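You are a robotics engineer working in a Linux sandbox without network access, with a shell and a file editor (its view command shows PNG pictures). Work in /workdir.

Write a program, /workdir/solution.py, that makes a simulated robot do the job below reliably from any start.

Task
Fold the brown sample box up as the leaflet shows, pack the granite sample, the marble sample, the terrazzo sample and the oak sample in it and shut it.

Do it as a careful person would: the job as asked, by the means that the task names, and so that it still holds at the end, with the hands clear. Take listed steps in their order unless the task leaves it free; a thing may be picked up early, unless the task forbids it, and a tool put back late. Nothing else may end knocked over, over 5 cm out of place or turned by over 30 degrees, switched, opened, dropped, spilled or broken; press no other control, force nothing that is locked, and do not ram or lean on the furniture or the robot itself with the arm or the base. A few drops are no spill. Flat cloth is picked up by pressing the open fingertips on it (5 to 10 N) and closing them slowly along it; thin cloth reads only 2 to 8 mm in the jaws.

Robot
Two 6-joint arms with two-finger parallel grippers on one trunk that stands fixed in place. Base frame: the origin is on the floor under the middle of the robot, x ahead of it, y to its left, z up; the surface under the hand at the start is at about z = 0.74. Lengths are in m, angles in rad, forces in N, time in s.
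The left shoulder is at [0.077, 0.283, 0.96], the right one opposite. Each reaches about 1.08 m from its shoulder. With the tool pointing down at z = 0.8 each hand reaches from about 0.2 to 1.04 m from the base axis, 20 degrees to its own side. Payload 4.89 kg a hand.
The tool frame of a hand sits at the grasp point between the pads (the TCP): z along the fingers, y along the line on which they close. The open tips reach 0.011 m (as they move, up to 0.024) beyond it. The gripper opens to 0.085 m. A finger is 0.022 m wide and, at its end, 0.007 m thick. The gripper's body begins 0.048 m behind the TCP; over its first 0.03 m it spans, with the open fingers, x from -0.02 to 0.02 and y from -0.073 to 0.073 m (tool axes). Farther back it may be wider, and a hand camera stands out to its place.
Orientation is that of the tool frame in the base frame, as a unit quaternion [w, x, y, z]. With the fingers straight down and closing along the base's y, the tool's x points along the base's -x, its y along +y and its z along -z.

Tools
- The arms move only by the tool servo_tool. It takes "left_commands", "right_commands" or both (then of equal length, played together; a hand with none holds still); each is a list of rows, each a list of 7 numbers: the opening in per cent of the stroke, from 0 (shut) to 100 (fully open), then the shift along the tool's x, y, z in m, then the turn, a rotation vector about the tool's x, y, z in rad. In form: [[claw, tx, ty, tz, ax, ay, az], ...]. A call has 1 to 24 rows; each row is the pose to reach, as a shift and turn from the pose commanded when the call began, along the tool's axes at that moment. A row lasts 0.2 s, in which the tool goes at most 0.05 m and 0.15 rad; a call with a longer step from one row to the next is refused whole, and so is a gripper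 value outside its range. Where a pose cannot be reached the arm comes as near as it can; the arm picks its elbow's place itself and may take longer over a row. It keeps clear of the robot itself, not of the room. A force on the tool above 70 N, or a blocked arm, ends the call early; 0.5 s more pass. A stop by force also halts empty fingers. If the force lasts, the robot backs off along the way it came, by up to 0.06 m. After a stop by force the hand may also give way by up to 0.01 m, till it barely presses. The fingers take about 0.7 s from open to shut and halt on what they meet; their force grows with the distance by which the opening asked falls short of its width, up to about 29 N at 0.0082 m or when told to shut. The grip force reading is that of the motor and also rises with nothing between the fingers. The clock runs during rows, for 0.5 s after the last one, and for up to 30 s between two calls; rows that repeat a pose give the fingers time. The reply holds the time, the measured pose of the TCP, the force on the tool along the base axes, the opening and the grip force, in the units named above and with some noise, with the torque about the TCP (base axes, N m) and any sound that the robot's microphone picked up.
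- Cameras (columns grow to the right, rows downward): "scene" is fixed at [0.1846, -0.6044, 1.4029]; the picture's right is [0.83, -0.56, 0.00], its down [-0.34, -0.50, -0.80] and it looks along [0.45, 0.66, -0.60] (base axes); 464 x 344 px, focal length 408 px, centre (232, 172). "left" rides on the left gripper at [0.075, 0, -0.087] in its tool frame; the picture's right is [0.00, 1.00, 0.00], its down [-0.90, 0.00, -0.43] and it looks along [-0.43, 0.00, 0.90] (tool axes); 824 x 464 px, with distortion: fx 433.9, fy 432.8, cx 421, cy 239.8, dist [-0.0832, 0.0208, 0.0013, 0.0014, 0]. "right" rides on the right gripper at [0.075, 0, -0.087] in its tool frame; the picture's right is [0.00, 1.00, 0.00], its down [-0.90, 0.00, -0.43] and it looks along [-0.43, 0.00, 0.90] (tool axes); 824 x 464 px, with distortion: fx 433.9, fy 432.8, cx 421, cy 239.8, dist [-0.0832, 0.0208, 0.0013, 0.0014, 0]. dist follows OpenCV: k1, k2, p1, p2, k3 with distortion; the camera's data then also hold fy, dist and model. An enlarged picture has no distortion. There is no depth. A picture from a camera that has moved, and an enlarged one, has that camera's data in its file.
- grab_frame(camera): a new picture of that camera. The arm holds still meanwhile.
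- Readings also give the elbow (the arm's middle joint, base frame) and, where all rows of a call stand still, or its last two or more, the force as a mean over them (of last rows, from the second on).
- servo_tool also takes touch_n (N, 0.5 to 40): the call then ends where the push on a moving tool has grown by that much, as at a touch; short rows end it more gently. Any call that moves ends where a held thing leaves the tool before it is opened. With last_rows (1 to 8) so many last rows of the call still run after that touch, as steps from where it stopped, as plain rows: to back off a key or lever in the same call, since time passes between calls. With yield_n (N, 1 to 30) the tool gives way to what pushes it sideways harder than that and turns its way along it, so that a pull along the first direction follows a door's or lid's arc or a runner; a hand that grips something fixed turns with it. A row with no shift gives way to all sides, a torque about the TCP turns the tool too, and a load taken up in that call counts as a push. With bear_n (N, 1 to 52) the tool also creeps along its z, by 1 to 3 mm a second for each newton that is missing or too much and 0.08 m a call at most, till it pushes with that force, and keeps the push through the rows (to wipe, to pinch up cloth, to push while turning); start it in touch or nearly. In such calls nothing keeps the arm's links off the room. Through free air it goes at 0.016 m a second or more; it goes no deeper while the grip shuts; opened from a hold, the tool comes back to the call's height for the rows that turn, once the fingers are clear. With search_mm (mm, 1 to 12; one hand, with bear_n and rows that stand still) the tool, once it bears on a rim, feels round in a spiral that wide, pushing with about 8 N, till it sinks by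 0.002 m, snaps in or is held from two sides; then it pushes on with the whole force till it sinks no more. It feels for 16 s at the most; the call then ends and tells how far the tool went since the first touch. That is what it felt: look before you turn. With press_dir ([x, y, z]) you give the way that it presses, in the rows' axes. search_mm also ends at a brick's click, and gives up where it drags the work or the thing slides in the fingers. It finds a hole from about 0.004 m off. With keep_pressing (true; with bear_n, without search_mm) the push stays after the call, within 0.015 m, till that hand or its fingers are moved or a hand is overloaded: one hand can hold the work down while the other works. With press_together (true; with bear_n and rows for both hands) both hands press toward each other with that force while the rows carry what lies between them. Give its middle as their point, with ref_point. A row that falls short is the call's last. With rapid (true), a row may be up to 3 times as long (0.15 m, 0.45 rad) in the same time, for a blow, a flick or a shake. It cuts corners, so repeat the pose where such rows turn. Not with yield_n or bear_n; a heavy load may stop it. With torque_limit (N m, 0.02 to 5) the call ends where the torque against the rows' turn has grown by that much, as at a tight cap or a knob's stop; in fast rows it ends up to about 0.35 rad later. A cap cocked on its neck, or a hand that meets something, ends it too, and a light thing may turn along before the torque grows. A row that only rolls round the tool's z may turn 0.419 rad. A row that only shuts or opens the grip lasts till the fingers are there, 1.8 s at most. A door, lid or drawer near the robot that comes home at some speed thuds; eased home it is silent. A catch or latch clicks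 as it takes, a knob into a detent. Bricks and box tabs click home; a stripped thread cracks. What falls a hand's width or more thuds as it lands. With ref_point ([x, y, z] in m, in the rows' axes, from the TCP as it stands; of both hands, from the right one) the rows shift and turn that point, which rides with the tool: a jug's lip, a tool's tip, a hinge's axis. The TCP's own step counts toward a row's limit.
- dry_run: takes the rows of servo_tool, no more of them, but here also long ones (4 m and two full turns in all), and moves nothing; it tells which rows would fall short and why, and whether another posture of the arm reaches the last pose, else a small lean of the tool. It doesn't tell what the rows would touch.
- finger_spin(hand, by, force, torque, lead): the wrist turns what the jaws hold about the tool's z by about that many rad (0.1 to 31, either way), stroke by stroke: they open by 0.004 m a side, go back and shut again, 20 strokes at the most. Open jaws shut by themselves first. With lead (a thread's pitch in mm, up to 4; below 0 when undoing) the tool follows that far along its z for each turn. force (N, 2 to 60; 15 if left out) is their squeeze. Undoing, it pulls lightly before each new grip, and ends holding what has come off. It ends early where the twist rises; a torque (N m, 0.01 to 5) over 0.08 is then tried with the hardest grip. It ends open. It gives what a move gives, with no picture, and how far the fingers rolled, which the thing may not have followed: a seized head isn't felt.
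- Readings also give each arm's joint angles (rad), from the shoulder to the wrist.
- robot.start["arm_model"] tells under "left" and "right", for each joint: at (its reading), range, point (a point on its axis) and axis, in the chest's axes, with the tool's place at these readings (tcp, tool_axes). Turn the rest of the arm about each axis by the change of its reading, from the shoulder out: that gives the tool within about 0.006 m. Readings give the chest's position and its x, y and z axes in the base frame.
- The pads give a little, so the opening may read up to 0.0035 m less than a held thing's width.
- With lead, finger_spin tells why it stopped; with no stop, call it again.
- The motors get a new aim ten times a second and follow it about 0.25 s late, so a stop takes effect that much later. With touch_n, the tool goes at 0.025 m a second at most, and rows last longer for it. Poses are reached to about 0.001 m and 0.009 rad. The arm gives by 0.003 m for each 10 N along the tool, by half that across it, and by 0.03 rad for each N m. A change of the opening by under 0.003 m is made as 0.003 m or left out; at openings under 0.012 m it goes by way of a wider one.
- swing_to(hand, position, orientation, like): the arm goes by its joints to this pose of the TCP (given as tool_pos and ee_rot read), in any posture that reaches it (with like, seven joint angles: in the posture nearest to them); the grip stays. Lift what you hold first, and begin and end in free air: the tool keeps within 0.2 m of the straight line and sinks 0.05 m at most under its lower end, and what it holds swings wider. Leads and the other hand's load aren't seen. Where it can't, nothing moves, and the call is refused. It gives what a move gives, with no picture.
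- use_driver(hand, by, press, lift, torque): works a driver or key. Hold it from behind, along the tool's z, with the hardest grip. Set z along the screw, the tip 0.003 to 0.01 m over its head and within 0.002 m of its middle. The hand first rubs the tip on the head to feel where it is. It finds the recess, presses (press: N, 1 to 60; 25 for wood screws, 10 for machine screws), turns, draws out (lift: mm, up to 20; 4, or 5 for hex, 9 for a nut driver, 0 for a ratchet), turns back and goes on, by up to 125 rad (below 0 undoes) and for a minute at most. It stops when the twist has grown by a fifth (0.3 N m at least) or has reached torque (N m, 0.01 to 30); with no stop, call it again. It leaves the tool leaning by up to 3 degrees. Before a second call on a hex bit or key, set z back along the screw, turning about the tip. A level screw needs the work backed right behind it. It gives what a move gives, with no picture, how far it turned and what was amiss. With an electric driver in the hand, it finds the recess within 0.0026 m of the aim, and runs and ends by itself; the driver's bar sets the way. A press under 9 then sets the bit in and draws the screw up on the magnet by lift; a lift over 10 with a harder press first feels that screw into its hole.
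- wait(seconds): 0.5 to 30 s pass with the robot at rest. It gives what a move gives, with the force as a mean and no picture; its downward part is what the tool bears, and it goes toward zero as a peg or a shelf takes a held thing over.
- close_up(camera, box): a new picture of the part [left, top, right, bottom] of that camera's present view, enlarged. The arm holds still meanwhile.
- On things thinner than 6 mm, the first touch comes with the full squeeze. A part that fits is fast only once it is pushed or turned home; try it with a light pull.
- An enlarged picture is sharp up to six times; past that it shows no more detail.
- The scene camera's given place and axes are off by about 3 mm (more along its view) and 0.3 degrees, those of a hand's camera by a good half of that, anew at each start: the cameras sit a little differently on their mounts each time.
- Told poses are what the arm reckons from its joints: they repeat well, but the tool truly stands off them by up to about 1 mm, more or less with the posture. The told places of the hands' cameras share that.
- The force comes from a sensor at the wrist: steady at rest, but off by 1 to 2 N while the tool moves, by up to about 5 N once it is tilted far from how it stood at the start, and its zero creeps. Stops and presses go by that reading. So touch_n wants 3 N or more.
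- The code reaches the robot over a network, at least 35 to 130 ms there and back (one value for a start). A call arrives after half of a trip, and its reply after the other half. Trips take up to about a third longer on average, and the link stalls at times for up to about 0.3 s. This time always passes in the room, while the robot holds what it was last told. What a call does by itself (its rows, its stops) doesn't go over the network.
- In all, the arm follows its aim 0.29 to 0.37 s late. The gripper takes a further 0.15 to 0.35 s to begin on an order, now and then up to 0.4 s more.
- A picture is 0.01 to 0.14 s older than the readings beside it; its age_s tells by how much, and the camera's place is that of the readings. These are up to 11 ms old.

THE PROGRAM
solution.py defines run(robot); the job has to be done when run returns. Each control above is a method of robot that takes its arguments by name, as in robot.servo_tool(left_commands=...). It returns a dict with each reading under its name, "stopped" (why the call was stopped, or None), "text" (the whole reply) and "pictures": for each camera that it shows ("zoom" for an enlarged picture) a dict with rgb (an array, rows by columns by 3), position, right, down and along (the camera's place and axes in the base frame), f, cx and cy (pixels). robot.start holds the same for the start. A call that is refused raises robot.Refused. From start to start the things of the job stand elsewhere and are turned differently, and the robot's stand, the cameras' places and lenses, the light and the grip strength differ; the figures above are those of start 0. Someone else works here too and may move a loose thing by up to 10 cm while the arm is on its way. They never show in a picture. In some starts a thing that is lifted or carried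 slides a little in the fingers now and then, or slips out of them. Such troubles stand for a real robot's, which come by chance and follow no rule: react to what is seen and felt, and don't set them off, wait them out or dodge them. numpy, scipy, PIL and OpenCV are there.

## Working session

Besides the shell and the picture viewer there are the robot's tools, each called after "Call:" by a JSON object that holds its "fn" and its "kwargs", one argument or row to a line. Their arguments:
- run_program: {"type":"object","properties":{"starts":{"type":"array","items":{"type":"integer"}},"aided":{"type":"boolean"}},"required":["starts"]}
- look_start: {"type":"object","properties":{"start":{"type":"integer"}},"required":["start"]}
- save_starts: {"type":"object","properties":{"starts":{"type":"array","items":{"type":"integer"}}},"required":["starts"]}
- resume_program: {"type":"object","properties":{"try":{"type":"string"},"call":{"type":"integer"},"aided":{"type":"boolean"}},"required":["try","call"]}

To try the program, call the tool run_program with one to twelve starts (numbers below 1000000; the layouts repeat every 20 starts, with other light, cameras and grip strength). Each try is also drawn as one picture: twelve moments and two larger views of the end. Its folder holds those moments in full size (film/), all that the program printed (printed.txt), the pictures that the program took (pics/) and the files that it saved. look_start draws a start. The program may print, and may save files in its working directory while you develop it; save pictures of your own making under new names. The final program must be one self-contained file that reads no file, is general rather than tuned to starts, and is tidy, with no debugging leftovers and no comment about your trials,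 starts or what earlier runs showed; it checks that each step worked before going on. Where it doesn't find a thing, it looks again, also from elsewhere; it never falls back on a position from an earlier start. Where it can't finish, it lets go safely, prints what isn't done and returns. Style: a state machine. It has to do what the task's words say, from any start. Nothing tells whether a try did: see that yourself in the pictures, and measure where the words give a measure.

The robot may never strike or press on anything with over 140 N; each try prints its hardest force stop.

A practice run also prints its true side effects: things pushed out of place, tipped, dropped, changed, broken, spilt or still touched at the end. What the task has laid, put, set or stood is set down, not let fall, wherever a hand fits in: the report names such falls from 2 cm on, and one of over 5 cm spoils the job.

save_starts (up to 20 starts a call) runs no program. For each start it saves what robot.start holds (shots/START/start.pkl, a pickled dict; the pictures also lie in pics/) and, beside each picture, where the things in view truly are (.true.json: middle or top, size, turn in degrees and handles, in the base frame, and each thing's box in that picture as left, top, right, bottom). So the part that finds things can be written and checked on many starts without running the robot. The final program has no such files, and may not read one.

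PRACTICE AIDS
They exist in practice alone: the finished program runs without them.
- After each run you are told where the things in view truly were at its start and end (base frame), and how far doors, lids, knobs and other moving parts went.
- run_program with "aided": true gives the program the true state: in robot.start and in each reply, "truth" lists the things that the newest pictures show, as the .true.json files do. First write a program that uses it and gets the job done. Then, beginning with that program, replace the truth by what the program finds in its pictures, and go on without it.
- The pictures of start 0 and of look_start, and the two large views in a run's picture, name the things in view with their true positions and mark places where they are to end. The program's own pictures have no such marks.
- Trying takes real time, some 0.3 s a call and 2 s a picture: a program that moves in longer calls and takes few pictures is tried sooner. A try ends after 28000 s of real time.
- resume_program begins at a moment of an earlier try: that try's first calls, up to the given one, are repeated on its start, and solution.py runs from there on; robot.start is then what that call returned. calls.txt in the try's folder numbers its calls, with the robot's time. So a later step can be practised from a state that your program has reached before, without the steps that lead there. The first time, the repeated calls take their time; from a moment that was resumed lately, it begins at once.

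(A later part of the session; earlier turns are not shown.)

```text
truly, parts that move: brown sample box inner wall turns from 90 (shut) to 0 (open) degrees: 0 at the start, 0 to 120.8 on the way, 86.5 at the end; brown sample box wall top turns from 90 (shut) to 0 (open) degrees: -0 at the start, -0 to 94.5 on the way, 92.7 at the end; brown sample box right front ear turns from 90 (shut) to 0 (open) degrees: -0 at the start, -0.3 to 151.9 on the way, 89.6 at the end; brown sample box front wall turns from 90 (shut) to 0 (open) degrees: -0 at the start, -0.2 to 90.8 on the way, 89.4 at the end; brown sample box left lid wing turns from 90 (shut) to 0 (open) degrees: 0 at the start, -0.9 to 108.2 on the way, 87.8 at the end; brown sample box lid flap turns from 90 (shut) to 0 (open) degrees: 0 at the start, 0 to 107.3 on the way, 89 at the end; brown sample box lid turns from 90 (shut) to 0 (open) degrees: 0 at the start, -0.8 to 91.1 on the way, 91.1 at the end; brown sample box left front ear turns from 90 (shut) to 0 (open) degrees: -0 at the start, -0.2 to 151.7 on the way, 89.6 at the end

start 263: the program ran to its end; ended at 918 s after 448 calls; force stops 0; side effects: none; picture: runs/064_start263/film.png
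truly, at the start (base frame, m): brown sample box middle [0.555, 0.065, 0.741], turned -13.0 degrees; granite sample middle [0.776, 0.363, 0.75], turned -61.0 degrees; brown sample box inside top [0.556, 0.067, 0.743], turned -13.0 degrees; marble sample middle [0.596, 0.53, 0.75], turned -4.0 degrees; terrazzo sample middle [0.517, -0.255, 0.75], turned 79.0 degrees; oak sample middle [0.748, -0.045, 0.75], turned 151.0 degrees; brown sample box left lid wing middle [0.5, 0.303, 0.741], turned to 0.0 degrees (shut 90.0, open 0.0); brown sample box lid middle [0.603, 0.277, 0.741], turned to 0.0 degrees (shut 90.0, open 0.0); brown sample box inner wall middle [0.519, -0.097, 0.741], turned to -0.0 degrees (shut 90.0, open 0.0); brown sample box wall top middle [0.525, -0.071, 0.741], turned to -0.0 degrees (shut 90.0, open 0.0); brown sample box lid flap middle [0.625, 0.376, 0.741], turned to 0.0 degrees (shut 90.0, open 0.0); brown sample box front wall middle [0.531, -0.043, 0.741], turned to -0.0 degrees (shut 90.0, open 0.0); brown sample box left back ear middle [0.466, 0.199, 0.741], turned to 0.0 degrees (shut 90.0, open 0.0); brown sample box right front ear middle [0.644, -0.07, 0.741], turned to -0.0 degrees (shut 90.0, open 0.0); brown sample box back wall middle [0.58, 0.174, 0.741], turned to -0.0 degrees (shut 90.0, open 0.0); brown sample box right lid wing middle [0.707, 0.257, 0.741], turned to 0.0 degrees (shut 90.0, open 0.0)
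truly, at the end (base frame, m): brown sample box middle [0.552, 0.061, 0.741], turned -12.0 degrees; brown sample box wall top middle [0.535, -0.02, 0.79], turned to 92.5 degrees (shut 90.0, open 0.0); brown sample box left back ear middle [0.507, 0.156, 0.766], turned to 89.6 degrees (shut 90.0, open 0.0); brown sample box left front ear middle [0.474, -0.007, 0.766], turned to 89.6 degrees (shut 90.0, open 0.0); brown sample box lid flap middle [0.536, -0.013, 0.77], turned to 89.1 degrees (shut 90.0, open 0.0); brown sample box back wall middle [0.571, 0.146, 0.766], turned to 89.3 degrees (shut 90.0, open 0.0); brown sample box lid middle [0.554, 0.067, 0.79], turned to 90.9 degrees (shut 90.0, open 0.0); brown sample box front wall middle [0.534, -0.024, 0.766], turned to 89.4 degrees (shut 90.0, open 0.0); brown sample box inner wall middle [0.536, -0.017, 0.766], turned to 86.7 degrees (shut 90.0, open 0.0); brown sample box left lid wing middle [0.467, 0.082, 0.771], turned to 87.8 degrees (shut 90.0, open 0.0); brown sample box left side middle [0.463, 0.08, 0.766], turned to 89.8 degrees (shut 90.0, open 0.0); brown sample box right lid wing middle [0.639, 0.045, 0.771], turned to 87.8 degrees (shut 90.0, open 0.0); brown sample box right side middle [0.642, 0.042, 0.766], turned to 89.4 degrees (shut 90.0, open 0.0)
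truly, parts that move: brown sample box left lid wing turns from 90 (shut) to 0 (open) degrees: 0 at the start, -1.1 to 107.2 on the way, 87.8 at the end; brown sample box lid turns from 90 (shut) to 0 (open) degrees: 0 at the start, -0.9 to 90.9 on the way, 90.9 at the end; brown sample box inner wall turns from 90 (shut) to 0 (open) degrees: -0 at the start, -0 to 121.4 on the way, 86.7 at the end; brown sample box wall top turns from 90 (shut) to 0 (open) degrees: -0 at the start, -0 to 94.3 on the way, 92.5 at the end; brown sample box lid flap turns from 90 (shut) to 0 (open) degrees: 0 at the start, 0 to 107.3 on the way, 89.1 at the end; brown sample box front wall turns from 90 (shut) to 0 (open) degrees: -0 at the start, -0.2 to 90.7 on the way, 89.4 at the end; brown sample box left back ear turns from 90 (shut) to 0 (open) degrees: 0 at the start, 0 to 152.1 on the way, 89.6 at the end; brown sample box right front ear turns from 90 (shut) to 0 (open) degrees: -0 at the start, -0.2 to 150.9 on the way, 89.6 at the end

start 264: the program ran to its end; ended at 876 s after 452 calls; force stops 0; side effects: none; picture: runs/064_start264/film.png
truly, at the start (base frame, m): brown sample box middle [0.533, -0.074, 0.741], turned 17.0 degrees; granite sample middle [0.545, 0.324, 0.75], turned 66.0 degrees; brown sample box inside top [0.533, -0.073, 0.743], turned 17.0 degrees; marble sample middle [0.665, 0.159, 0.75], turned 11.0 degrees; terrazzo sample middle [0.471, -0.412, 0.75], turned 117.0 degrees; oak sample middle [0.648, -0.331, 0.75], turned -75.0 degrees; brown sample box right lid wing middle [0.568, 0.168, 0.741], turned to 0.0 degrees (shut 90.0, open 0.0); brown sample box lid middle [0.468, 0.133, 0.741], turned to 0.0 degrees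 (shut 90.0, open 0.0); brown sample box right back ear middle [0.611, 0.066, 0.741], turned to 0.0 degrees (shut 90.0, open 0.0); brown sample box back wall middle [0.5, 0.032, 0.741], turned to -0.0 degrees (shut 90.0, open 0.0); brown sample box lid flap middle [0.438, 0.23, 0.741], turned to 0.0 degrees (shut 90.0, open 0.0); brown sample box inner wall middle [0.583, -0.233, 0.741], turned to -0.0 degrees (shut 90.0, open 0.0); brown sample box wall top middle [0.575, -0.207, 0.741], turned to -0.0 degrees (shut 90.0, open 0.0); brown sample box left lid wing middle [0.366, 0.104, 0.741], turned to 0.0 degrees (shut 90.0, open 0.0); brown sample box right front ear middle [0.678, -0.147, 0.741], turned to -0.0 degrees (shut 90.0, open 0.0); brown sample box front wall middle [0.567, -0.18, 0.741], turned to -0.0 degrees (shut 90.0, open 0.0)
truly, at the end (base frame, m): brown sample box middle [0.55, -0.075, 0.741], turned 17.0 degrees; brown sample box wall top middle [0.575, -0.155, 0.79], turned to 93.2 degrees (shut 90.0, open 0.0); brown sample box left back ear middle [0.465, -0.014, 0.766], turned to 89.5 degrees (shut 90.0, open 0.0); brown sample box left front ear middle [0.515, -0.173, 0.766], turned to 89.6 degrees (shut 90.0, open 0.0); brown sample box lid flap middle [0.573, -0.147, 0.77], turned to 88.5 degrees (shut 90.0, open 0.0); brown sample box back wall middle [0.525, 0.009, 0.766], turned to 88.9 degrees (shut 90.0, open 0.0); brown sample box front wall middle [0.576, -0.158, 0.766], turned to 89.4 degrees (shut 90.0, open 0.0); brown sample box lid middle [0.549, -0.069, 0.79], turned to 91.4 degrees (shut 90.0, open 0.0); brown sample box inner wall middle [0.574, -0.151, 0.766], turned to 85.9 degrees (shut 90.0, open 0.0); brown sample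 box left lid wing middle [0.466, -0.098, 0.771], turned to 87.8 degrees (shut 90.0, open 0.0); brown sample box left side middle [0.463, -0.102, 0.766], turned to 89.6 degrees (shut 90.0, open 0.0); brown sample box right lid wing middle [0.633, -0.046, 0.771], turned to 87.8 degrees (shut 90.0, open 0.0); brown sample box right side middle [0.638, -0.048, 0.766], turned to 89.5 degrees (shut 90.0, open 0.0); leaflet middle [0.843, -0.045, 0.873], turned -83.0 degrees
truly, parts that move: brown sample box right lid wing turns from 90 (shut) to 0 (open) degrees: 0 at the start, -0.4 to 107.4 on the way, 87.8 at the end; brown sample box lid turns from 90 (shut) to 0 (open) degrees: 0 at the start, -0.8 to 91.4 on the way, 91.4 at the end; brown sample box right back ear turns from 90 (shut) to 0 (open) degrees: 0 at the start, -0.3 to 154.2 on the way, 90.4 at the end; brown sample box back wall turns from 90 (shut) to 0 (open) degrees: -0 at the start, -1.6 to 90.5 on the way, 88.9 at the end; brown sample box lid flap turns from 90 (shut) to 0 (open) degrees: 0 at the start, 0 to 106.8 on the way, 88.5 at the end; brown sample box inner wall turns from 90 (shut) to 0 (open) degrees: -0 at the start, -0 to 121.8 on the way, 85.9 at the end; brown sample box wall top turns from 90 (shut) to 0 (open) degrees: -0 at the start, -0.1 to 95 on the way, 93.2 at the end; brown sample box left lid wing turns from 90 (shut) to 0 (open) degrees: 0 at the start, 0 to 107.6 on the way, 87.8 at the end

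start 265: the program ran to its end; ended at 923 s after 453 calls; force stops 0; side effects: none; picture: runs/064_start265/film.png
truly, at the start (base frame, m): brown sample box middle [0.66, 0.067, 0.741], turned 25.0 degrees; granite sample middle [0.728, 0.475, 0.75], turned 2.0 degrees; brown sample box inside top [0.659, 0.069, 0.743], turned 25.0 degrees; marble sample middle [0.858, 0.452, 0.75], turned 154.0 degrees; terrazzo sample middle [0.569, -0.228, 0.75], turned -168.0 degrees; oak sample middle [0.875, -0.26, 0.75], turned 139.0 degrees; brown sample box left front ear middle [0.601, -0.083, 0.741], turned to -0.0 degrees (shut 90.0, open 0.0); brown sample box right lid wing middle [0.664, 0.312, 0.741], turned to 0.0 degrees (shut 90.0, open 0.0); brown sample box lid flap middle [0.526, 0.357, 0.741], turned to 0.0 degrees (shut 90.0, open 0.0); brown sample box left side middle [0.554, 0.019, 0.741], turned to 0.0 degrees (shut 90.0, open 0.0); brown sample box lid middle [0.569, 0.265, 0.741], turned to -0.0 degrees (shut 90.0, open 0.0); brown sample box inner wall middle [0.729, -0.084, 0.741], turned to -0.0 degrees (shut 90.0, open 0.0); brown sample box wall top middle [0.718, -0.059, 0.741], turned to -0.0 degrees (shut 90.0, open 0.0); brown sample box front wall middle [0.706, -0.034, 0.741], turned to -0.0 degrees (shut 90.0, open 0.0); brown sample box right back ear middle [0.719, 0.216, 0.741], turned to 0.0 degrees (shut 90.0, open 0.0); brown sample box back wall middle [0.613, 0.168, 0.741], turned to -0.0 degrees (shut 90.0, open 0.0)
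truly, at the end (base frame, m): brown sample box middle [0.67, 0.067, 0.741], turned 26.0 degrees; brown sample box wall top middle [0.706, -0.008, 0.79], turned to 93.2 degrees (shut 90.0, open 0.0); brown sample box left back ear middle [0.576, 0.115, 0.766], turned to 89.5 degrees (shut 90.0, open 0.0); brown sample box left front ear middle [0.65, -0.035, 0.766], turned to 89.6 degrees (shut 90.0, open 0.0); brown sample box lid flap middle [0.703, -0.001, 0.771], turned to 88.8 degrees (shut 90.0, open 0.0); brown sample box back wall middle [0.633, 0.146, 0.766], turned to 88.8 degrees (shut 90.0, open 0.0); brown sample box lid middle [0.668, 0.073, 0.791], turned to 91.1 degrees (shut 90.0, open 0.0); brown sample box front wall middle [0.708, -0.011, 0.766], turned to 89.4 degrees (shut 90.0, open 0.0); brown sample box inner wall middle [0.705, -0.005, 0.766], turned to 86.0 degrees (shut 90.0, open 0.0); brown sample box left lid wing middle [0.59, 0.032, 0.772], turned to 87.8 degrees (shut 90.0, open 0.0); brown sample box left side middle [0.588, 0.028, 0.766], turned to 89.8 degrees (shut 90.0, open 0.0); brown sample box right lid wing middle [0.748, 0.107, 0.772], turned to 87.8 degrees (shut 90.0, open 0.0); brown sample box right side middle [0.753, 0.107, 0.766], turned to 89.5 degrees (shut 90.0, open 0.0); leaflet middle [1.034, 0.045, 0.873], turned -94.0 degrees
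truly, parts that move: brown sample box left front ear turns from 90 (shut) to 0 (open) degrees: -0 at the start, -0 to 153.1 on the way, 89.6 at the end; brown sample box right lid wing turns from 90 (shut) to 0 (open) degrees: 0 at the start, -1 to 107.5 on the way, 87.8 at the end; brown sample box lid flap turns from 90 (shut) to 0 (open) degrees: 0 at the start, 0 to 106.6 on the way, 88.8 at the end; brown sample box left side turns from 90 (shut) to 0 (open) degrees: 0 at the start, 0 to 132.1 on the way, 89.8 at the end; brown sample box lid turns from 90 (shut) to 0 (open) degrees: -0 at the start, -0.8 to 91.1 on the way, 91.1 at the end; brown sample box inner wall turns from 90 (shut) to 0 (open) degrees: -0 at the start, -0 to 121.8 on the way, 86 at the end; brown sample box wall top turns from 90 (shut) to 0 (open) degrees: -0 at the start, -0.1 to 95 on the way, 93.2 at the end; brown sample box front wall turns from 90 (shut) to 0 (open) degrees: -0 at the start, -0.2 to 90.8 on the way, 89.4 at the end

start 266: the program ran to its end; ended at 936 s after 449 calls; force stops 0; side effects: none; picture: runs/064_start266/film.png
truly, at the start (base frame, m): brown sample box middle [0.562, 0.185, 0.741], turned 141.0 degrees; granite sample middle [0.683, 0.487, 0.75], turned -27.0 degrees; brown sample box inside top [0.56, 0.183, 0.743], turned 141.0 degrees; marble sample middle [0.77, 0.336, 0.75], turned 165.0 degrees; terrazzo sample middle [0.867, -0.32, 0.75], turned -26.0 degrees; oak sample middle [0.59, -0.308, 0.75], turned 62.0 degrees; brown sample box front wall middle [0.632, 0.271, 0.741], turned to -0.0 degrees (shut 90.0, open 0.0); brown sample box wall top middle [0.65, 0.292, 0.741], turned to -0.0 degrees (shut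 90.0, open 0.0); brown sample box right front ear middle [0.543, 0.345, 0.741], turned to -0.0 degrees (shut 90.0, open 0.0); brown sample box inner wall middle [0.667, 0.314, 0.741], turned to -0.0 degrees (shut 90.0, open 0.0); brown sample box left lid wing middle [0.504, -0.053, 0.741], turned to 0.0 degrees (shut 90.0, open 0.0); brown sample box right side middle [0.472, 0.258, 0.741], turned to 0.0 degrees (shut 90.0, open 0.0); brown sample box left back ear middle [0.581, 0.026, 0.741], turned to 0.0 degrees (shut 90.0, open 0.0); brown sample box left front ear middle [0.723, 0.198, 0.741], turned to -0.0 degrees (shut 90.0, open 0.0); brown sample box left side middle [0.651, 0.111, 0.741], turned to -0.0 degrees (shut 90.0, open 0.0); brown sample box back wall middle [0.491, 0.099, 0.741], turned to -0.0 degrees (shut 90.0, open 0.0)
truly, at the end (base frame, m): brown sample box middle [0.572, 0.19, 0.741], turned 140.0 degrees; brown sample box wall top middle [0.626, 0.254, 0.79], turned to 93.2 degrees (shut 90.0, open 0.0); brown sample box right front ear middle [0.578, 0.294, 0.766], turned to 89.6 degrees (shut 90.0, open 0.0); brown sample box right back ear middle [0.469, 0.167, 0.766], turned to 89.5 degrees (shut 90.0, open 0.0); brown sample box lid flap middle [0.621, 0.248, 0.77], turned to 89.1 degrees (shut 90.0, open 0.0); brown sample box front wall middle [0.628, 0.256, 0.766], turned to 89.4 degrees (shut 90.0, open 0.0); brown sample box back wall middle [0.516, 0.123, 0.766], turned to 89.2 degrees (shut 90.0, open 0.0); brown sample box lid middle [0.568, 0.185, 0.791], turned to 90.8 degrees (shut 90.0, open 0.0); brown sample box inner wall middle [0.623, 0.251, 0.766], turned to 86.0 degrees (shut 90.0, open 0.0); brown sample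 box right lid wing middle [0.503, 0.244, 0.772], turned to 87.8 degrees (shut 90.0, open 0.0); brown sample box right side middle [0.502, 0.249, 0.766], turned to 89.5 degrees (shut 90.0, open 0.0); brown sample box left lid wing middle [0.637, 0.131, 0.772], turned to 87.8 degrees (shut 90.0, open 0.0); brown sample box left side middle [0.642, 0.131, 0.766], turned to 89.5 degrees (shut 90.0, open 0.0)
truly, parts that move: brown sample box front wall turns from 90 (shut) to 0 (open) degrees: -0 at the start, -0.2 to 90.7 on the way, 89.4 at the end; brown sample box wall top turns from 90 (shut) to 0 (open) degrees: -0 at the start, -0.2 to 95 on the way, 93.2 at the end; brown sample box right front ear turns from 90 (shut) to 0 (open) degrees: -0 at the start, -0 to 151.2 on the way, 89.6 at the end; brown sample box inner wall turns from 90 (shut) to 0 (open) degrees: -0 at the start, -0 to 123 on the way, 86 at the end; brown sample box left lid wing turns from 90 (shut) to 0 (open) degrees: 0 at the start, -0.2 to 107.7 on the way, 87.8 at the end; brown sample box right side turns from 90 (shut) to 0 (open) degrees: 0 at the start, 0 to 132.3 on the way, 89.5 at the end; brown sample box left back ear turns from 90 (shut) to 0 (open) degrees: 0 at the start, -0.3 to 150.7 on the way, 89.6 at the end; brown sample box left front ear turns from 90 (shut) to 0 (open) degrees: -0 at the start, -0 to 150.4 on the way, 89.6 at the end

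start 267: the program ran to its end; ended at 946 s after 446 calls; force stops 0; side effects: none; picture: runs/064_start267/film.png
truly, at the start (base frame, m): brown sample box middle [0.631, -0.108, 0.741], turned 27.0 degrees; granite sample middle [0.787, 0.292, 0.75], turned 24.0 degrees; brown sample box inside top [0.63, -0.107, 0.743], turned 27.0 degrees; marble sample middle [0.829, -0.052, 0.75], turned 49.0 degrees; terrazzo sample middle [0.832, -0.277, 0.75], turned -136.0 degrees; oak sample middle [0.699, -0.516, 0.75], turned 137.0 degrees; brown sample box lid flap middle [0.486, 0.176, 0.741], turned to 0.0 degrees (shut 90.0, open 0.0); brown sample box lid middle [0.532, 0.086, 0.741], turned to -0.0 degrees (shut 90.0, open 0.0); brown sample box right lid wing middle [0.625, 0.136, 0.741], turned to 0.0 degrees (shut 90.0, open 0.0); brown sample box left lid wing middle [0.436, 0.04, 0.741], turned to 0.0 degrees (shut 90.0, open 0.0); brown sample box back wall middle [0.58, -0.009, 0.741], turned to -0.0 degrees (shut 90.0, open 0.0); brown sample box right back ear middle [0.684, 0.043, 0.741], turned to 0.0 degrees (shut 90.0, open 0.0); brown sample box left front ear middle [0.578, -0.261, 0.741], turned to -0.0 degrees (shut 90.0, open 0.0); brown sample box left back ear middle [0.477, -0.062, 0.741], turned to 0.0 degrees (shut 90.0, open 0.0); brown sample box left side middle [0.527, -0.161, 0.741], turned to 0.0 degrees (shut 90.0, open 0.0); brown sample box wall top middle [0.694, -0.232, 0.741], turned to -0.0 degrees (shut 90.0, open 0.0)
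truly, at the end (base frame, m): brown sample box middle [0.645, -0.109, 0.741], turned 28.0 degrees; brown sample box wall top middle [0.684, -0.183, 0.79], turned to 93.2 degrees (shut 90.0, open 0.0); brown sample box left back ear middle [0.55, -0.065, 0.766], turned to 89.5 degrees (shut 90.0, open 0.0); brown sample box left front ear middle [0.629, -0.212, 0.766], turned to 89.6 degrees (shut 90.0, open 0.0); brown sample box lid flap middle [0.681, -0.176, 0.771], turned to 88.7 degrees (shut 90.0, open 0.0); brown sample box lid middle [0.642, -0.104, 0.791], turned to 91.1 degrees (shut 90.0, open 0.0); brown sample box back wall middle [0.605, -0.032, 0.766], turned to 88.6 degrees (shut 90.0, open 0.0); brown sample box front wall middle [0.686, -0.186, 0.766], turned to 89.4 degrees (shut 90.0, open 0.0); brown sample box inner wall middle [0.683, -0.179, 0.766], turned to 86.0 degrees (shut 90.0, open 0.0); brown sample box left lid wing middle [0.567, -0.148, 0.772], turned to 87.8 degrees (shut 90.0, open 0.0); brown sample box left side middle [0.564, -0.152, 0.766], turned to 89.7 degrees (shut 90.0, open 0.0); brown sample box right lid wing middle [0.722, -0.065, 0.772], turned to 87.8 degrees (shut 90.0, open 0.0); brown sample box right side middle [0.726, -0.066, 0.766], turned to 89.5 degrees (shut 90.0, open 0.0); leaflet middle [0.995, -0.121, 0.873], turned -89.0 degrees
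truly, parts that move: brown sample box lid flap turns from 90 (shut) to 0 (open) degrees: 0 at the start, 0 to 106.8 on the way, 88.7 at the end; brown sample box lid turns from 90 (shut) to 0 (open) degrees: -0 at the start, -0.8 to 91.1 on the way, 91.1 at the end; brown sample box right lid wing turns from 90 (shut) to 0 (open) degrees: 0 at the start, -0.8 to 107.3 on the way, 87.8 at the end; brown sample box left lid wing turns from 90 (shut) to 0 (open) degrees: 0 at the start, -0.1 to 107.9 on the way, 87.8 at the end; brown sample box back wall turns from 90 (shut) to 0 (open) degrees: -0 at the start, -1.5 to 90.5 on the way, 88.6 at the end; brown sample box right back ear turns from 90 (shut) to 0 (open) degrees: 0 at the start, -0.1 to 152.2 on the way, 89.6 at the end; brown sample box left front ear turns from 90 (shut) to 0 (open) degrees: -0 at the start, -0 to 151 on the way, 89.6 at the end; brown sample box left back ear turns from 90 (shut) to 0 (open) degrees: 0 at the start, -0.3 to 150.8 on the way, 89.5 at the end

start 268: the program ran to its end; ended at 897 s after 449 calls; force stops 0; side effects: none; picture: runs/064_start268/film.png
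truly, at the start (base frame, m): brown sample box middle [0.556, 0.039, 0.741], turned -150.0 degrees; granite sample middle [0.469, 0.399, 0.75], turned -79.0 degrees; brown sample box inside top [0.557, 0.038, 0.743], turned -150.0 degrees; marble sample middle [0.626, 0.309, 0.75], turned -65.0 degrees; terrazzo sample middle [0.512, -0.379, 0.75], turned -67.0 degrees; oak sample middle [0.68, -0.445, 0.75], turned 89.0 degrees; brown sample box left front ear middle [0.599, 0.195, 0.741], turned to -0.0 degrees (shut 90.0, open 0.0); brown sample box inner wall middle [0.472, 0.183, 0.741], turned to 0.0 degrees (shut 90.0, open 0.0); brown sample box wall top middle [0.486, 0.159, 0.741], turned to -0.0 degrees (shut 90.0, open 0.0); brown sample box front wall middle [0.5, 0.135, 0.741], turned to -0.0 degrees (shut 90.0, open 0.0); brown sample box left side middle [0.656, 0.098, 0.741], turned to 0.0 degrees (shut 90.0, open 0.0); brown sample box right lid wing middle [0.575, -0.205, 0.741], turned to 0.0 degrees (shut 90.0, open 0.0); brown sample box lid flap middle [0.717, -0.236, 0.741], turned to 0.0 degrees (shut 90.0, open 0.0); brown sample box right back ear middle [0.512, -0.115, 0.741], turned to 0.0 degrees (shut 90.0, open 0.0); brown sample box lid middle [0.665, -0.148, 0.741], turned to 0.0 degrees (shut 90.0, open 0.0); brown sample box right front ear middle [0.399, 0.078, 0.741], turned to -0.0 degrees (shut 90.0, open 0.0)
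truly, at the end (base frame, m): brown sample box middle [0.561, 0.039, 0.741], turned -150.0 degrees; brown sample box wall top middle [0.52, 0.111, 0.79], turned to 91.9 degrees (shut 90.0, open 0.0); brown sample box right front ear middle [0.465, 0.08, 0.766], turned to 89.6 degrees (shut 90.0, open 0.0); brown sample box right back ear middle [0.546, -0.066, 0.766], turned to 89.5 degrees (shut 90.0, open 0.0); brown sample box lid flap middle [0.523, 0.104, 0.77], turned to 88.6 degrees (shut 90.0, open 0.0); brown sample box front wall middle [0.518, 0.114, 0.766], turned to 89.4 degrees (shut 90.0, open 0.0); brown sample box back wall middle [0.604, -0.037, 0.766], turned to 88.8 degrees (shut 90.0, open 0.0); brown sample box lid middle [0.564, 0.033, 0.79], turned to 91.3 degrees (shut 90.0, open 0.0); brown sample box inner wall middle [0.521, 0.108, 0.766], turned to 87.3 degrees (shut 90.0, open 0.0); brown sample box right lid wing middle [0.486, -0.007, 0.771], turned to 87.8 degrees (shut 90.0, open 0.0); brown sample box right side middle [0.481, -0.007, 0.766], turned to 89.7 degrees (shut 90.0, open 0.0); brown sample box left lid wing middle [0.639, 0.079, 0.771], turned to 87.7 degrees (shut 90.0, open 0.0); brown sample box left side middle [0.641, 0.084, 0.766], turned to 89.4 degrees (shut 90.0, open 0.0); leaflet middle [0.899, 0.061, 0.873], turned -82.0 degrees
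truly, parts that move: brown sample box left front ear turns from 90 (shut) to 0 (open) degrees: -0 at the start, -0 to 151.6 on the way, 89.6 at the end; brown sample box inner wall turns from 90 (shut) to 0 (open) degrees: 0 at the start, 0 to 121.9 on the way, 87.3 at the end; brown sample box wall top turns from 90 (shut) to 0 (open) degrees: -0 at the start, -0 to 93.7 on the way, 91.9 at the end; brown sample box front wall turns from 90 (shut) to 0 (open) degrees: -0 at the start, -0.3 to 90.7 on the way, 89.4 at the end; brown sample box left side turns from 90 (shut) to 0 (open) degrees: 0 at the start, 0 to 134.1 on the way, 89.4 at the end; brown sample box right lid wing turns from 90 (shut) to 0 (open) degrees: 0 at the start, 0 to 107.7 on the way, 87.8 at the end; brown sample box lid flap turns from 90 (shut) to 0 (open) degrees: 0 at the start, 0 to 105.9 on the way, 88.6 at the end; brown sample box right back ear turns from 90 (shut) to 0 (open) degrees: 0 at the start, -0.2 to 150.9 on the way, 89.5 at the end

start 269: the program ran to its end; ended at 898 s after 451 calls; force stops 0; side effects: none; picture: runs/064_start269/film.png
truly, at the start (base frame, m): brown sample box middle [0.498, 0.097, 0.741], turned 18.0 degrees; granite sample middle [0.636, 0.362, 0.75], turned 1.0 degrees; brown sample box inside top [0.498, 0.099, 0.743], turned 18.0 degrees; marble sample middle [0.472, 0.485, 0.75], turned 44.0 degrees; terrazzo sample middle [0.669, -0.198, 0.75], turned -113.0 degrees; oak sample middle [0.665, -0.082, 0.75], turned 140.0 degrees; brown sample box inner wall middle [0.55, -0.061, 0.741], turned to -0.0 degrees (shut 90.0, open 0.0); brown sample box wall top middle [0.542, -0.035, 0.741], turned to -0.0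 degrees (shut 90.0, open 0.0); brown sample box front wall middle [0.533, -0.008, 0.741], turned to -0.0 degrees (shut 90.0, open 0.0); brown sample box right lid wing middle [0.53, 0.34, 0.741], turned to 0.0 degrees (shut 90.0, open 0.0); brown sample box right front ear middle [0.644, 0.027, 0.741], turned to -0.0 degrees (shut 90.0, open 0.0); brown sample box left front ear middle [0.423, -0.046, 0.741], turned to -0.0 degrees (shut 90.0, open 0.0); brown sample box right back ear middle [0.574, 0.239, 0.741], turned to 0.0 degrees (shut 90.0, open 0.0); leaflet middle [0.86, 0.064, 0.873], turned -90.0 degrees; brown sample box lid flap middle [0.399, 0.4, 0.741], turned to 0.0 degrees (shut 90.0, open 0.0); brown sample box lid middle [0.43, 0.304, 0.741], turned to 0.0 degrees (shut 90.0, open 0.0)
truly, at the end (base frame, m): brown sample box middle [0.508, 0.1, 0.741], turned 19.0 degrees; brown sample box inside top [0.507, 0.101, 0.743], turned 19.0 degrees; brown sample box wall top middle [0.535, 0.021, 0.79], turned to 93.1 degrees (shut 90.0, open 0.0); brown sample box left back ear middle [0.42, 0.157, 0.766], turned to 89.5 degrees (shut 90.0, open 0.0); brown sample box left front ear middle [0.476, 0.0, 0.766], turned to 89.6 degrees (shut 90.0, open 0.0); brown sample box lid flap middle [0.533, 0.028, 0.77], turned to 89.2 degrees (shut 90.0, open 0.0); brown sample box back wall middle [0.479, 0.182, 0.766], turned to 89.2 degrees (shut 90.0, open 0.0); brown sample box front wall middle [0.536, 0.018, 0.766], turned to 89.4 degrees (shut 90.0, open 0.0); brown sample box lid middle [0.506, 0.105, 0.791], turned to 90.8 degrees (shut 90.0, open 0.0); brown sample box inner wall middle [0.534, 0.024, 0.766], turned to 86.1 degrees (shut 90.0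, open 0.0); brown sample box left lid wing middle [0.424, 0.073, 0.772], turned to 87.8 degrees (shut 90.0, open 0.0); brown sample box left side middle [0.421, 0.069, 0.766], turned to 89.6 degrees (shut 90.0, open 0.0); brown sample box right lid wing middle [0.59, 0.131, 0.772], turned to 87.8 degrees (shut 90.0, open 0.0); brown sample box right side middle [0.595, 0.13, 0.766], turned to 89.5 degrees (shut 90.0, open 0.0); leaflet middle [0.86, 0.064, 0.873], turned -90.0 degrees
truly, parts that move: brown sample box inner wall turns from 90 (shut) to 0 (open) degrees: -0 at the start, -0 to 122.1 on the way, 86.1 at the end; brown sample box wall top turns from 90 (shut) to 0 (open) degrees: -0 at the start, -0 to 95.1 on the way, 93.1 at the end; brown sample box front wall turns from 90 (shut) to 0 (open) degrees: -0 at the start, -0.2 to 90.8 on the way, 89.4 at the end; brown sample box right lid wing turns from 90 (shut) to 0 (open) degrees: 0 at the start, -0.7 to 107.2 on the way, 87.8 at the end; brown sample box right front ear turns from 90 (shut) to 0 (open) degrees: -0 at the start, -0 to 152.6 on the way, 89.6 at the end; brown sample box left front ear turns from 90 (shut) to 0 (open) degrees: -0 at the start, -0 to 151.6 on the way, 89.6 at the end; brown sample box right back ear turns from 90 (shut) to 0 (open) degrees: 0 at the start, -0.3 to 150.9 on the way, 89.6 at the end; brown sample box lid flap turns from 90 (shut) to 0 (open) degrees: 0 at the start, -7 to 107.6 on the way, 89.2 at the end

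start 270: the program ran to its end; ended at 894 s after 459 calls; force stops 0; side effects: none; picture: runs/064_start270/film.png
truly, at the start (base frame, m): brown sample box middle [0.533, 0.113, 0.741], turned 1.0 degrees; granite sample middle [0.465, 0.487, 0.75], turned -16.0 degrees; brown sample box inside top [0.533, 0.114, 0.743], turned 1.0 degrees; marble sample middle [0.653, 0.515, 0.75], turned -96.0 degrees; terrazzo sample middle [0.693, -0.159, 0.75], turned -68.0 degrees; brown sample box inner wall middle [0.536, -0.054, 0.741], turned to -0.0 degrees (shut 90.0, open 0.0); brown sample box wall top middle [0.535, -0.027, 0.741], turned to -0.0 degrees (shut 90.0, open 0.0); brown sample box front wall middle [0.535, 0.001, 0.741], turned to -0.0 degrees (shut 90.0, open 0.0); brown sample box right front ear middle [0.651, 0.002, 0.741], turned to -0.0 degrees (shut 90.0, open 0.0); brown sample box right lid wing middle [0.635, 0.335, 0.741], turned to 0.0 degrees (shut 90.0, open 0.0); brown sample box lid middle [0.529, 0.33, 0.741], turned to 0.0 degrees (shut 90.0, open 0.0); brown sample box left front ear middle [0.419, -0.002, 0.741], turned to -0.0 degrees (shut 90.0, open 0.0); brown sample box lid flap middle [0.528, 0.431, 0.741], turned to 0.0 degrees (shut 90.0, open 0.0); brown sample box back wall middle [0.531, 0.224, 0.741], turned to -0.0 degrees (shut 90.0, open 0.0); brown sample box right back ear middle [0.647, 0.225, 0.741], turned to 0.0 degrees (shut 90.0, open 0.0); brown sample box right side middle [0.649, 0.114, 0.741], turned to 0.0 degrees (shut 90.0, open 0.0)
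truly, at the end (base frame, m): brown sample box middle [0.542, 0.11, 0.741], turned 3.0 degrees; brown sample box wall top middle [0.546, 0.027, 0.79], turned to 92.4 degrees (shut 90.0, open 0.0); brown sample box left back ear middle [0.474, 0.191, 0.766], turned to 89.5 degrees (shut 90.0, open 0.0); brown sample box left front ear middle [0.483, 0.024, 0.766], turned to 89.6 degrees (shut 90.0, open 0.0); brown sample box lid flap middle [0.545, 0.035, 0.771], turned to 88.7 degrees (shut 90.0, open 0.0); brown sample box back wall middle [0.538, 0.197, 0.766], turned to 88.8 degrees (shut 90.0, open 0.0); brown sample box lid middle [0.541, 0.116, 0.791], turned to 91.1 degrees (shut 90.0, open 0.0); brown sample box front wall middle [0.546, 0.024, 0.766], turned to 89.4 degrees (shut 90.0, open 0.0); brown sample box inner wall middle [0.546, 0.031, 0.766], turned to 86.8 degrees (shut 90.0, open 0.0); brown sample box left lid wing middle [0.454, 0.109, 0.772], turned to 87.8 degrees (shut 90.0, open 0.0); brown sample box left side middle [0.45, 0.106, 0.766], turned to 89.5 degrees (shut 90.0, open 0.0); brown sample box right lid wing middle [0.629, 0.117, 0.772], turned to 87.8 degrees (shut 90.0, open 0.0); brown sample box right side middle [0.633, 0.115, 0.766], turned to 89.4 degrees (shut 90.0, open 0.0); leaflet middle [0.809, 0.163, 0.873], turned -102.0 degrees
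truly, parts that move: brown sample box inner wall turns from 90 (shut) to 0 (open) degrees: -0 at the start, -0 to 121.5 on the way, 86.8 at the end; brown sample box wall top turns from 90 (shut) to 0 (open) degrees: -0 at the start, -0 to 94.2 on the way, 92.4 at the end; brown sample box front wall turns from 90 (shut) to 0 (open) degrees: -0 at the start, -0.2 to 90.8 on the way, 89.4 at the end; brown sample box right front ear turns from 90 (shut) to 0 (open) degrees: -0 at the start, -0.4 to 152.7 on the way, 89.6 at the end; brown sample box right lid wing turns from 90 (shut) to 0 (open) degrees: 0 at the start, -0.8 to 107.7 on the way, 87.8 at the end; brown sample box lid turns from 90 (shut) to 0 (open) degrees: 0 at the start, -0.9 to 91.1 on the way, 91.1 at the end; brown sample box left front ear turns from 90 (shut) to 0 (open) degrees: -0 at the start, -0 to 151.1 on the way, 89.6 at the end; brown sample box lid flap turns from 90 (shut) to 0 (open) degrees: 0 at the start, 0 to 106.7 on the way, 88.7 at the end

start 271: the program ran to its end; ended at 958 s after 447 calls; force stops 0; side effects: none; picture: runs/064_start271/film.png
truly, at the start (base frame, m): brown sample box middle [0.602, -0.043, 0.741], turned 25.0 degrees; granite sample middle [0.832, 0.128, 0.75], turned 149.0 degrees; brown sample box inside top [0.601, -0.041, 0.743], turned 25.0 degrees; marble sample middle [0.685, 0.328, 0.75], turned -36.0 degrees; terrazzo sample middle [0.54, -0.33, 0.75], turned 140.0 degrees; oak sample middle [0.728, -0.366, 0.75], turned -82.0 degrees; brown sample box inner wall middle [0.673, -0.194, 0.741], turned to -0.0 degrees (shut 90.0, open 0.0); brown sample box wall top middle [0.661, -0.169, 0.741], turned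 to -0.0 degrees (shut 90.0, open 0.0); brown sample box front wall middle [0.649, -0.143, 0.741], turned to -0.0 degrees (shut 90.0, open 0.0); brown sample box left front ear middle [0.545, -0.194, 0.741], turned to -0.0 degrees (shut 90.0, open 0.0); brown sample box lid flap middle [0.467, 0.246, 0.741], turned to 0.0 degrees (shut 90.0, open 0.0); brown sample box lid middle [0.51, 0.154, 0.741], turned to -0.0 degrees (shut 90.0, open 0.0); brown sample box right lid wing middle [0.605, 0.202, 0.741], turned to 0.0 degrees (shut 90.0, open 0.0); brown sample box left lid wing middle [0.413, 0.112, 0.741], turned to 0.0 degrees (shut 90.0, open 0.0); brown sample box back wall middle [0.555, 0.058, 0.741], turned to -0.0 degrees (shut 90.0, open 0.0); brown sample box right front ear middle [0.755, -0.095, 0.741], turned to -0.0 degrees (shut 90.0, open 0.0)
truly, at the end (base frame, m): brown sample box middle [0.612, -0.043, 0.741], turned 26.0 degrees; brown sample box wall top middle [0.649, -0.118, 0.79], turned to 93.3 degrees (shut 90.0, open 0.0); brown sample box left back ear middle [0.518, 0.004, 0.766], turned to 89.6 degrees (shut 90.0, open 0.0); brown sample box left front ear middle [0.592, -0.145, 0.766], turned to 89.6 degrees (shut 90.0, open 0.0); brown sample box lid flap middle [0.645, -0.111, 0.771], turned to 88.5 degrees (shut 90.0, open 0.0); brown sample box lid middle [0.609, -0.037, 0.791], turned to 91.3 degrees (shut 90.0, open 0.0); brown sample box back wall middle [0.574, 0.035, 0.766], turned to 88.5 degrees (shut 90.0, open 0.0); brown sample box front wall middle [0.65, -0.121, 0.766], turned to 89.4 degrees (shut 90.0, open 0.0); brown sample box inner wall middle [0.647, -0.115, 0.766], turned to 85.9 degrees (shut 90.0, open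 0.0); brown sample box left lid wing middle [0.532, -0.079, 0.772], turned to 87.8 degrees (shut 90.0, open 0.0); brown sample box left side middle [0.53, -0.083, 0.766], turned to 89.6 degrees (shut 90.0, open 0.0); brown sample box right side middle [0.694, -0.003, 0.766], turned to 89.6 degrees (shut 90.0, open 0.0)
truly, parts that move: brown sample box inner wall turns from 90 (shut) to 0 (open) degrees: -0 at the start, -0 to 122.2 on the way, 85.9 at the end; brown sample box wall top turns from 90 (shut) to 0 (open) degrees: -0 at the start, -0 to 94.9 on the way, 93.3 at the end; brown sample box front wall turns from 90 (shut) to 0 (open) degrees: -0 at the start, -0.2 to 90.7 on the way, 89.4 at the end; brown sample box left front ear turns from 90 (shut) to 0 (open) degrees: -0 at the start, -0 to 152.5 on the way, 89.6 at the end; brown sample box lid flap turns from 90 (shut) to 0 (open) degrees: 0 at the start, 0 to 106.2 on the way, 88.5 at the end; brown sample box lid turns from 90 (shut) to 0 (open) degrees: -0 at the start, -0.8 to 91.3 on the way, 91.3 at the end; brown sample box right lid wing turns from 90 (shut) to 0 (open) degrees: 0 at the start, -0.9 to 107.4 on the way, 87.8 at the end; brown sample box left lid wing turns from 90 (shut) to 0 (open) degrees: 0 at the start, -2.5 to 107.9 on the way, 87.8 at the end
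```

```bash
cd /workdir; cmp solution.py dev/final_v1.py && echo same; for d in runs/064_start*; do echo "== $d: $(cat $d/printed.txt | tr '\n' '|' | cut -c1-300)"; done; ls runs/064_start260 runs/064_start260/film; ls runs/064_start260/pics | tail -30 | tr '\n' ' '; tail -5 runs/064_start260/calls.txt | cut -c1-200
```

```text
same
== runs/064_start260: 
== runs/064_start261: 
== runs/064_start262: 
== runs/064_start263: 
== runs/064_start264: 
== runs/064_start265: 
== runs/064_start266: 
== runs/064_start267: 
== runs/064_start268: 
== runs/064_start269: 
== runs/064_start270: 
== runs/064_start271: 
runs/064_start260:
calls.txt
film
film.png
pics
printed.txt
solution.py

runs/064_start260/film:
00_0s.png
01_43s.png
02_66s.png
03_105s.png
04_154s.png
05_224s.png
06_283s.png
07_394s.png
08_550s.png
09_719s.png
10_800s.png
11_896s.png
431_left.json 431_left.png 432_right.json 432_right.png 440_right.json 440_right.png 451_left.json 451_left.png 452_right.json 452_right.png 455_left.json 455_left.png 456_right.json 456_right.png 469_left.json 469_left.png 470_right.json 470_right.png 474_left.json 474_left.png 475_right.json 475_right.png 488_left.json 488_left.png 489_right.json 489_right.png 497_left.json 497_left.png 498_right.json 498_right.png 441 892.2 s servo_tool
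442 892.3 s dry_run
443 895.8 s servo_tool
444 895.8 s grab_frame
445 896.0 s grab_frame
```

View /workdir/runs/064_start269/film.png

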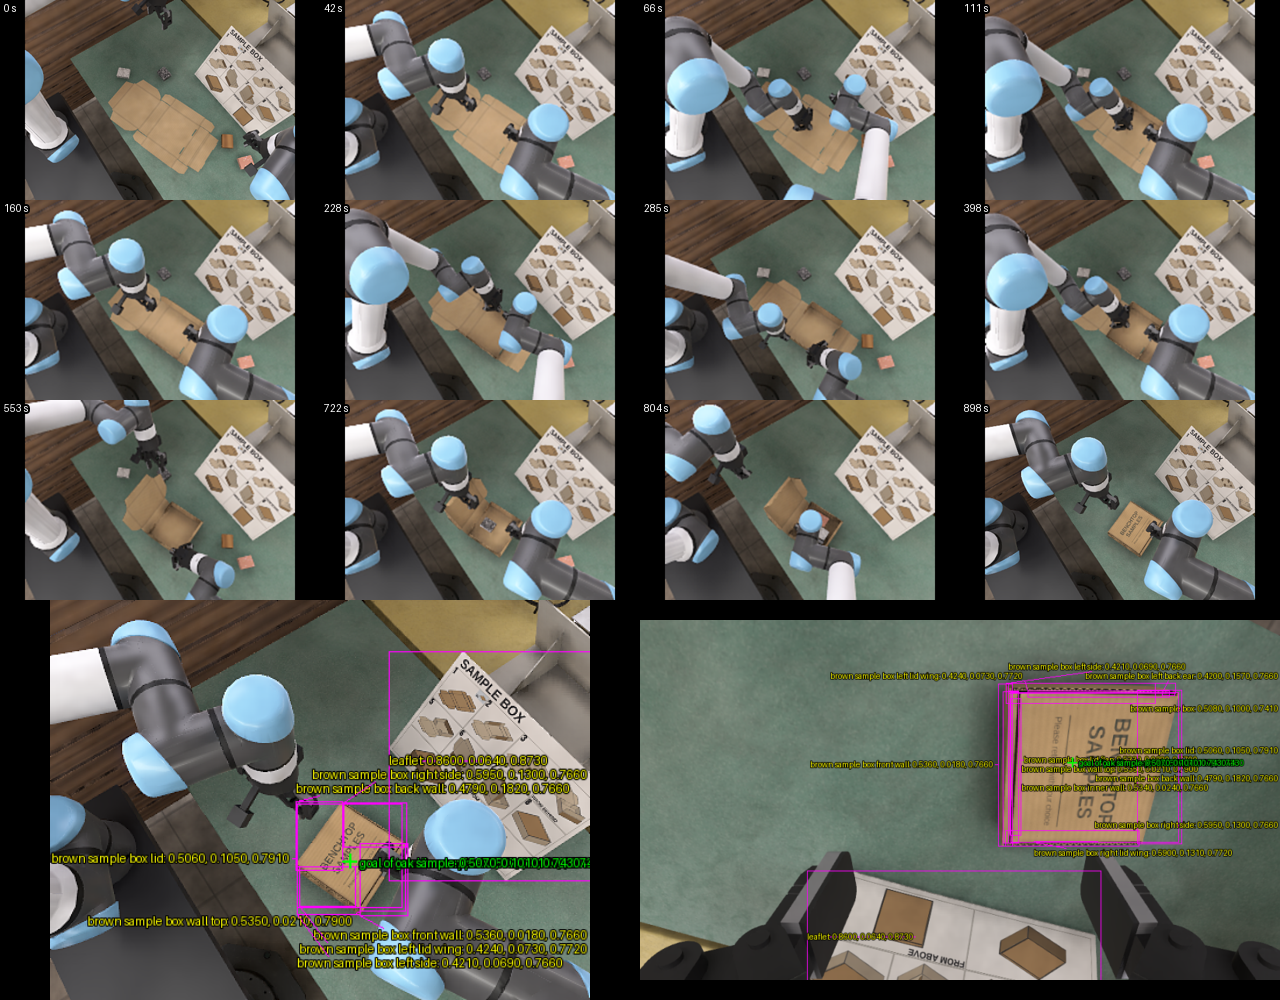

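```bash
cd /workdir; cat > dev/mont.py <<'E'
"""mont.py RUN : last open-box look and last look of each try"""
import sys,glob,cv2,numpy as np
r=sys.argv[1]; tiles=[]
for d in sorted(glob.glob('runs/%s_start*'%r)):
    n=int(d.split('start')[1]); side='left' if n%20 in(6,8,14,17) else 'right'
    f=sorted(glob.glob(d+'/pics/*_%s.png'%side))
    a,b=cv2.imread(f[-5]),cv2.imread(f[-1])
    x=slice(340,740) if side=='right' else slice(100,500)
    t=np.hstack([cv2.resize(i[20:400,x],(260,247)) for i in(a,b)])
    cv2.putText(t,str(n),(4,20),0,0.7,(0,255,255),2); tiles.append(t)
while len(tiles)%3: tiles.append(np.zeros_like(tiles[0]))
cv2.imwrite('lg/mont_%s.png'%r,np.vstack([np.hstack(tiles[i:i+3]) for i in range(0,len(tiles),3)]))
E
python3 dev/mont.py 064
```

```text
(no output)
```

View /workdir/lg/mont_064.png

```text
The path /workdir/lg/mont_064.png does not exist. Please provide a valid path.
```

```bash
cd /workdir; ls -la lg | head; file lg; ls pics | head -3; sed -i "s#'lg/mont_%s.png'#'dev/mont_%s.png'#" dev/mont.py; python3 dev/mont.py 064; ls -la dev/mont_064.png
```

```text
-rwxr-xr-x 1 agent agent 169 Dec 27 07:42 lg
-rw-r--r-- 1 agent agent 2405233 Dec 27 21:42 dev/mont_064.pngbash: file: command not found
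```

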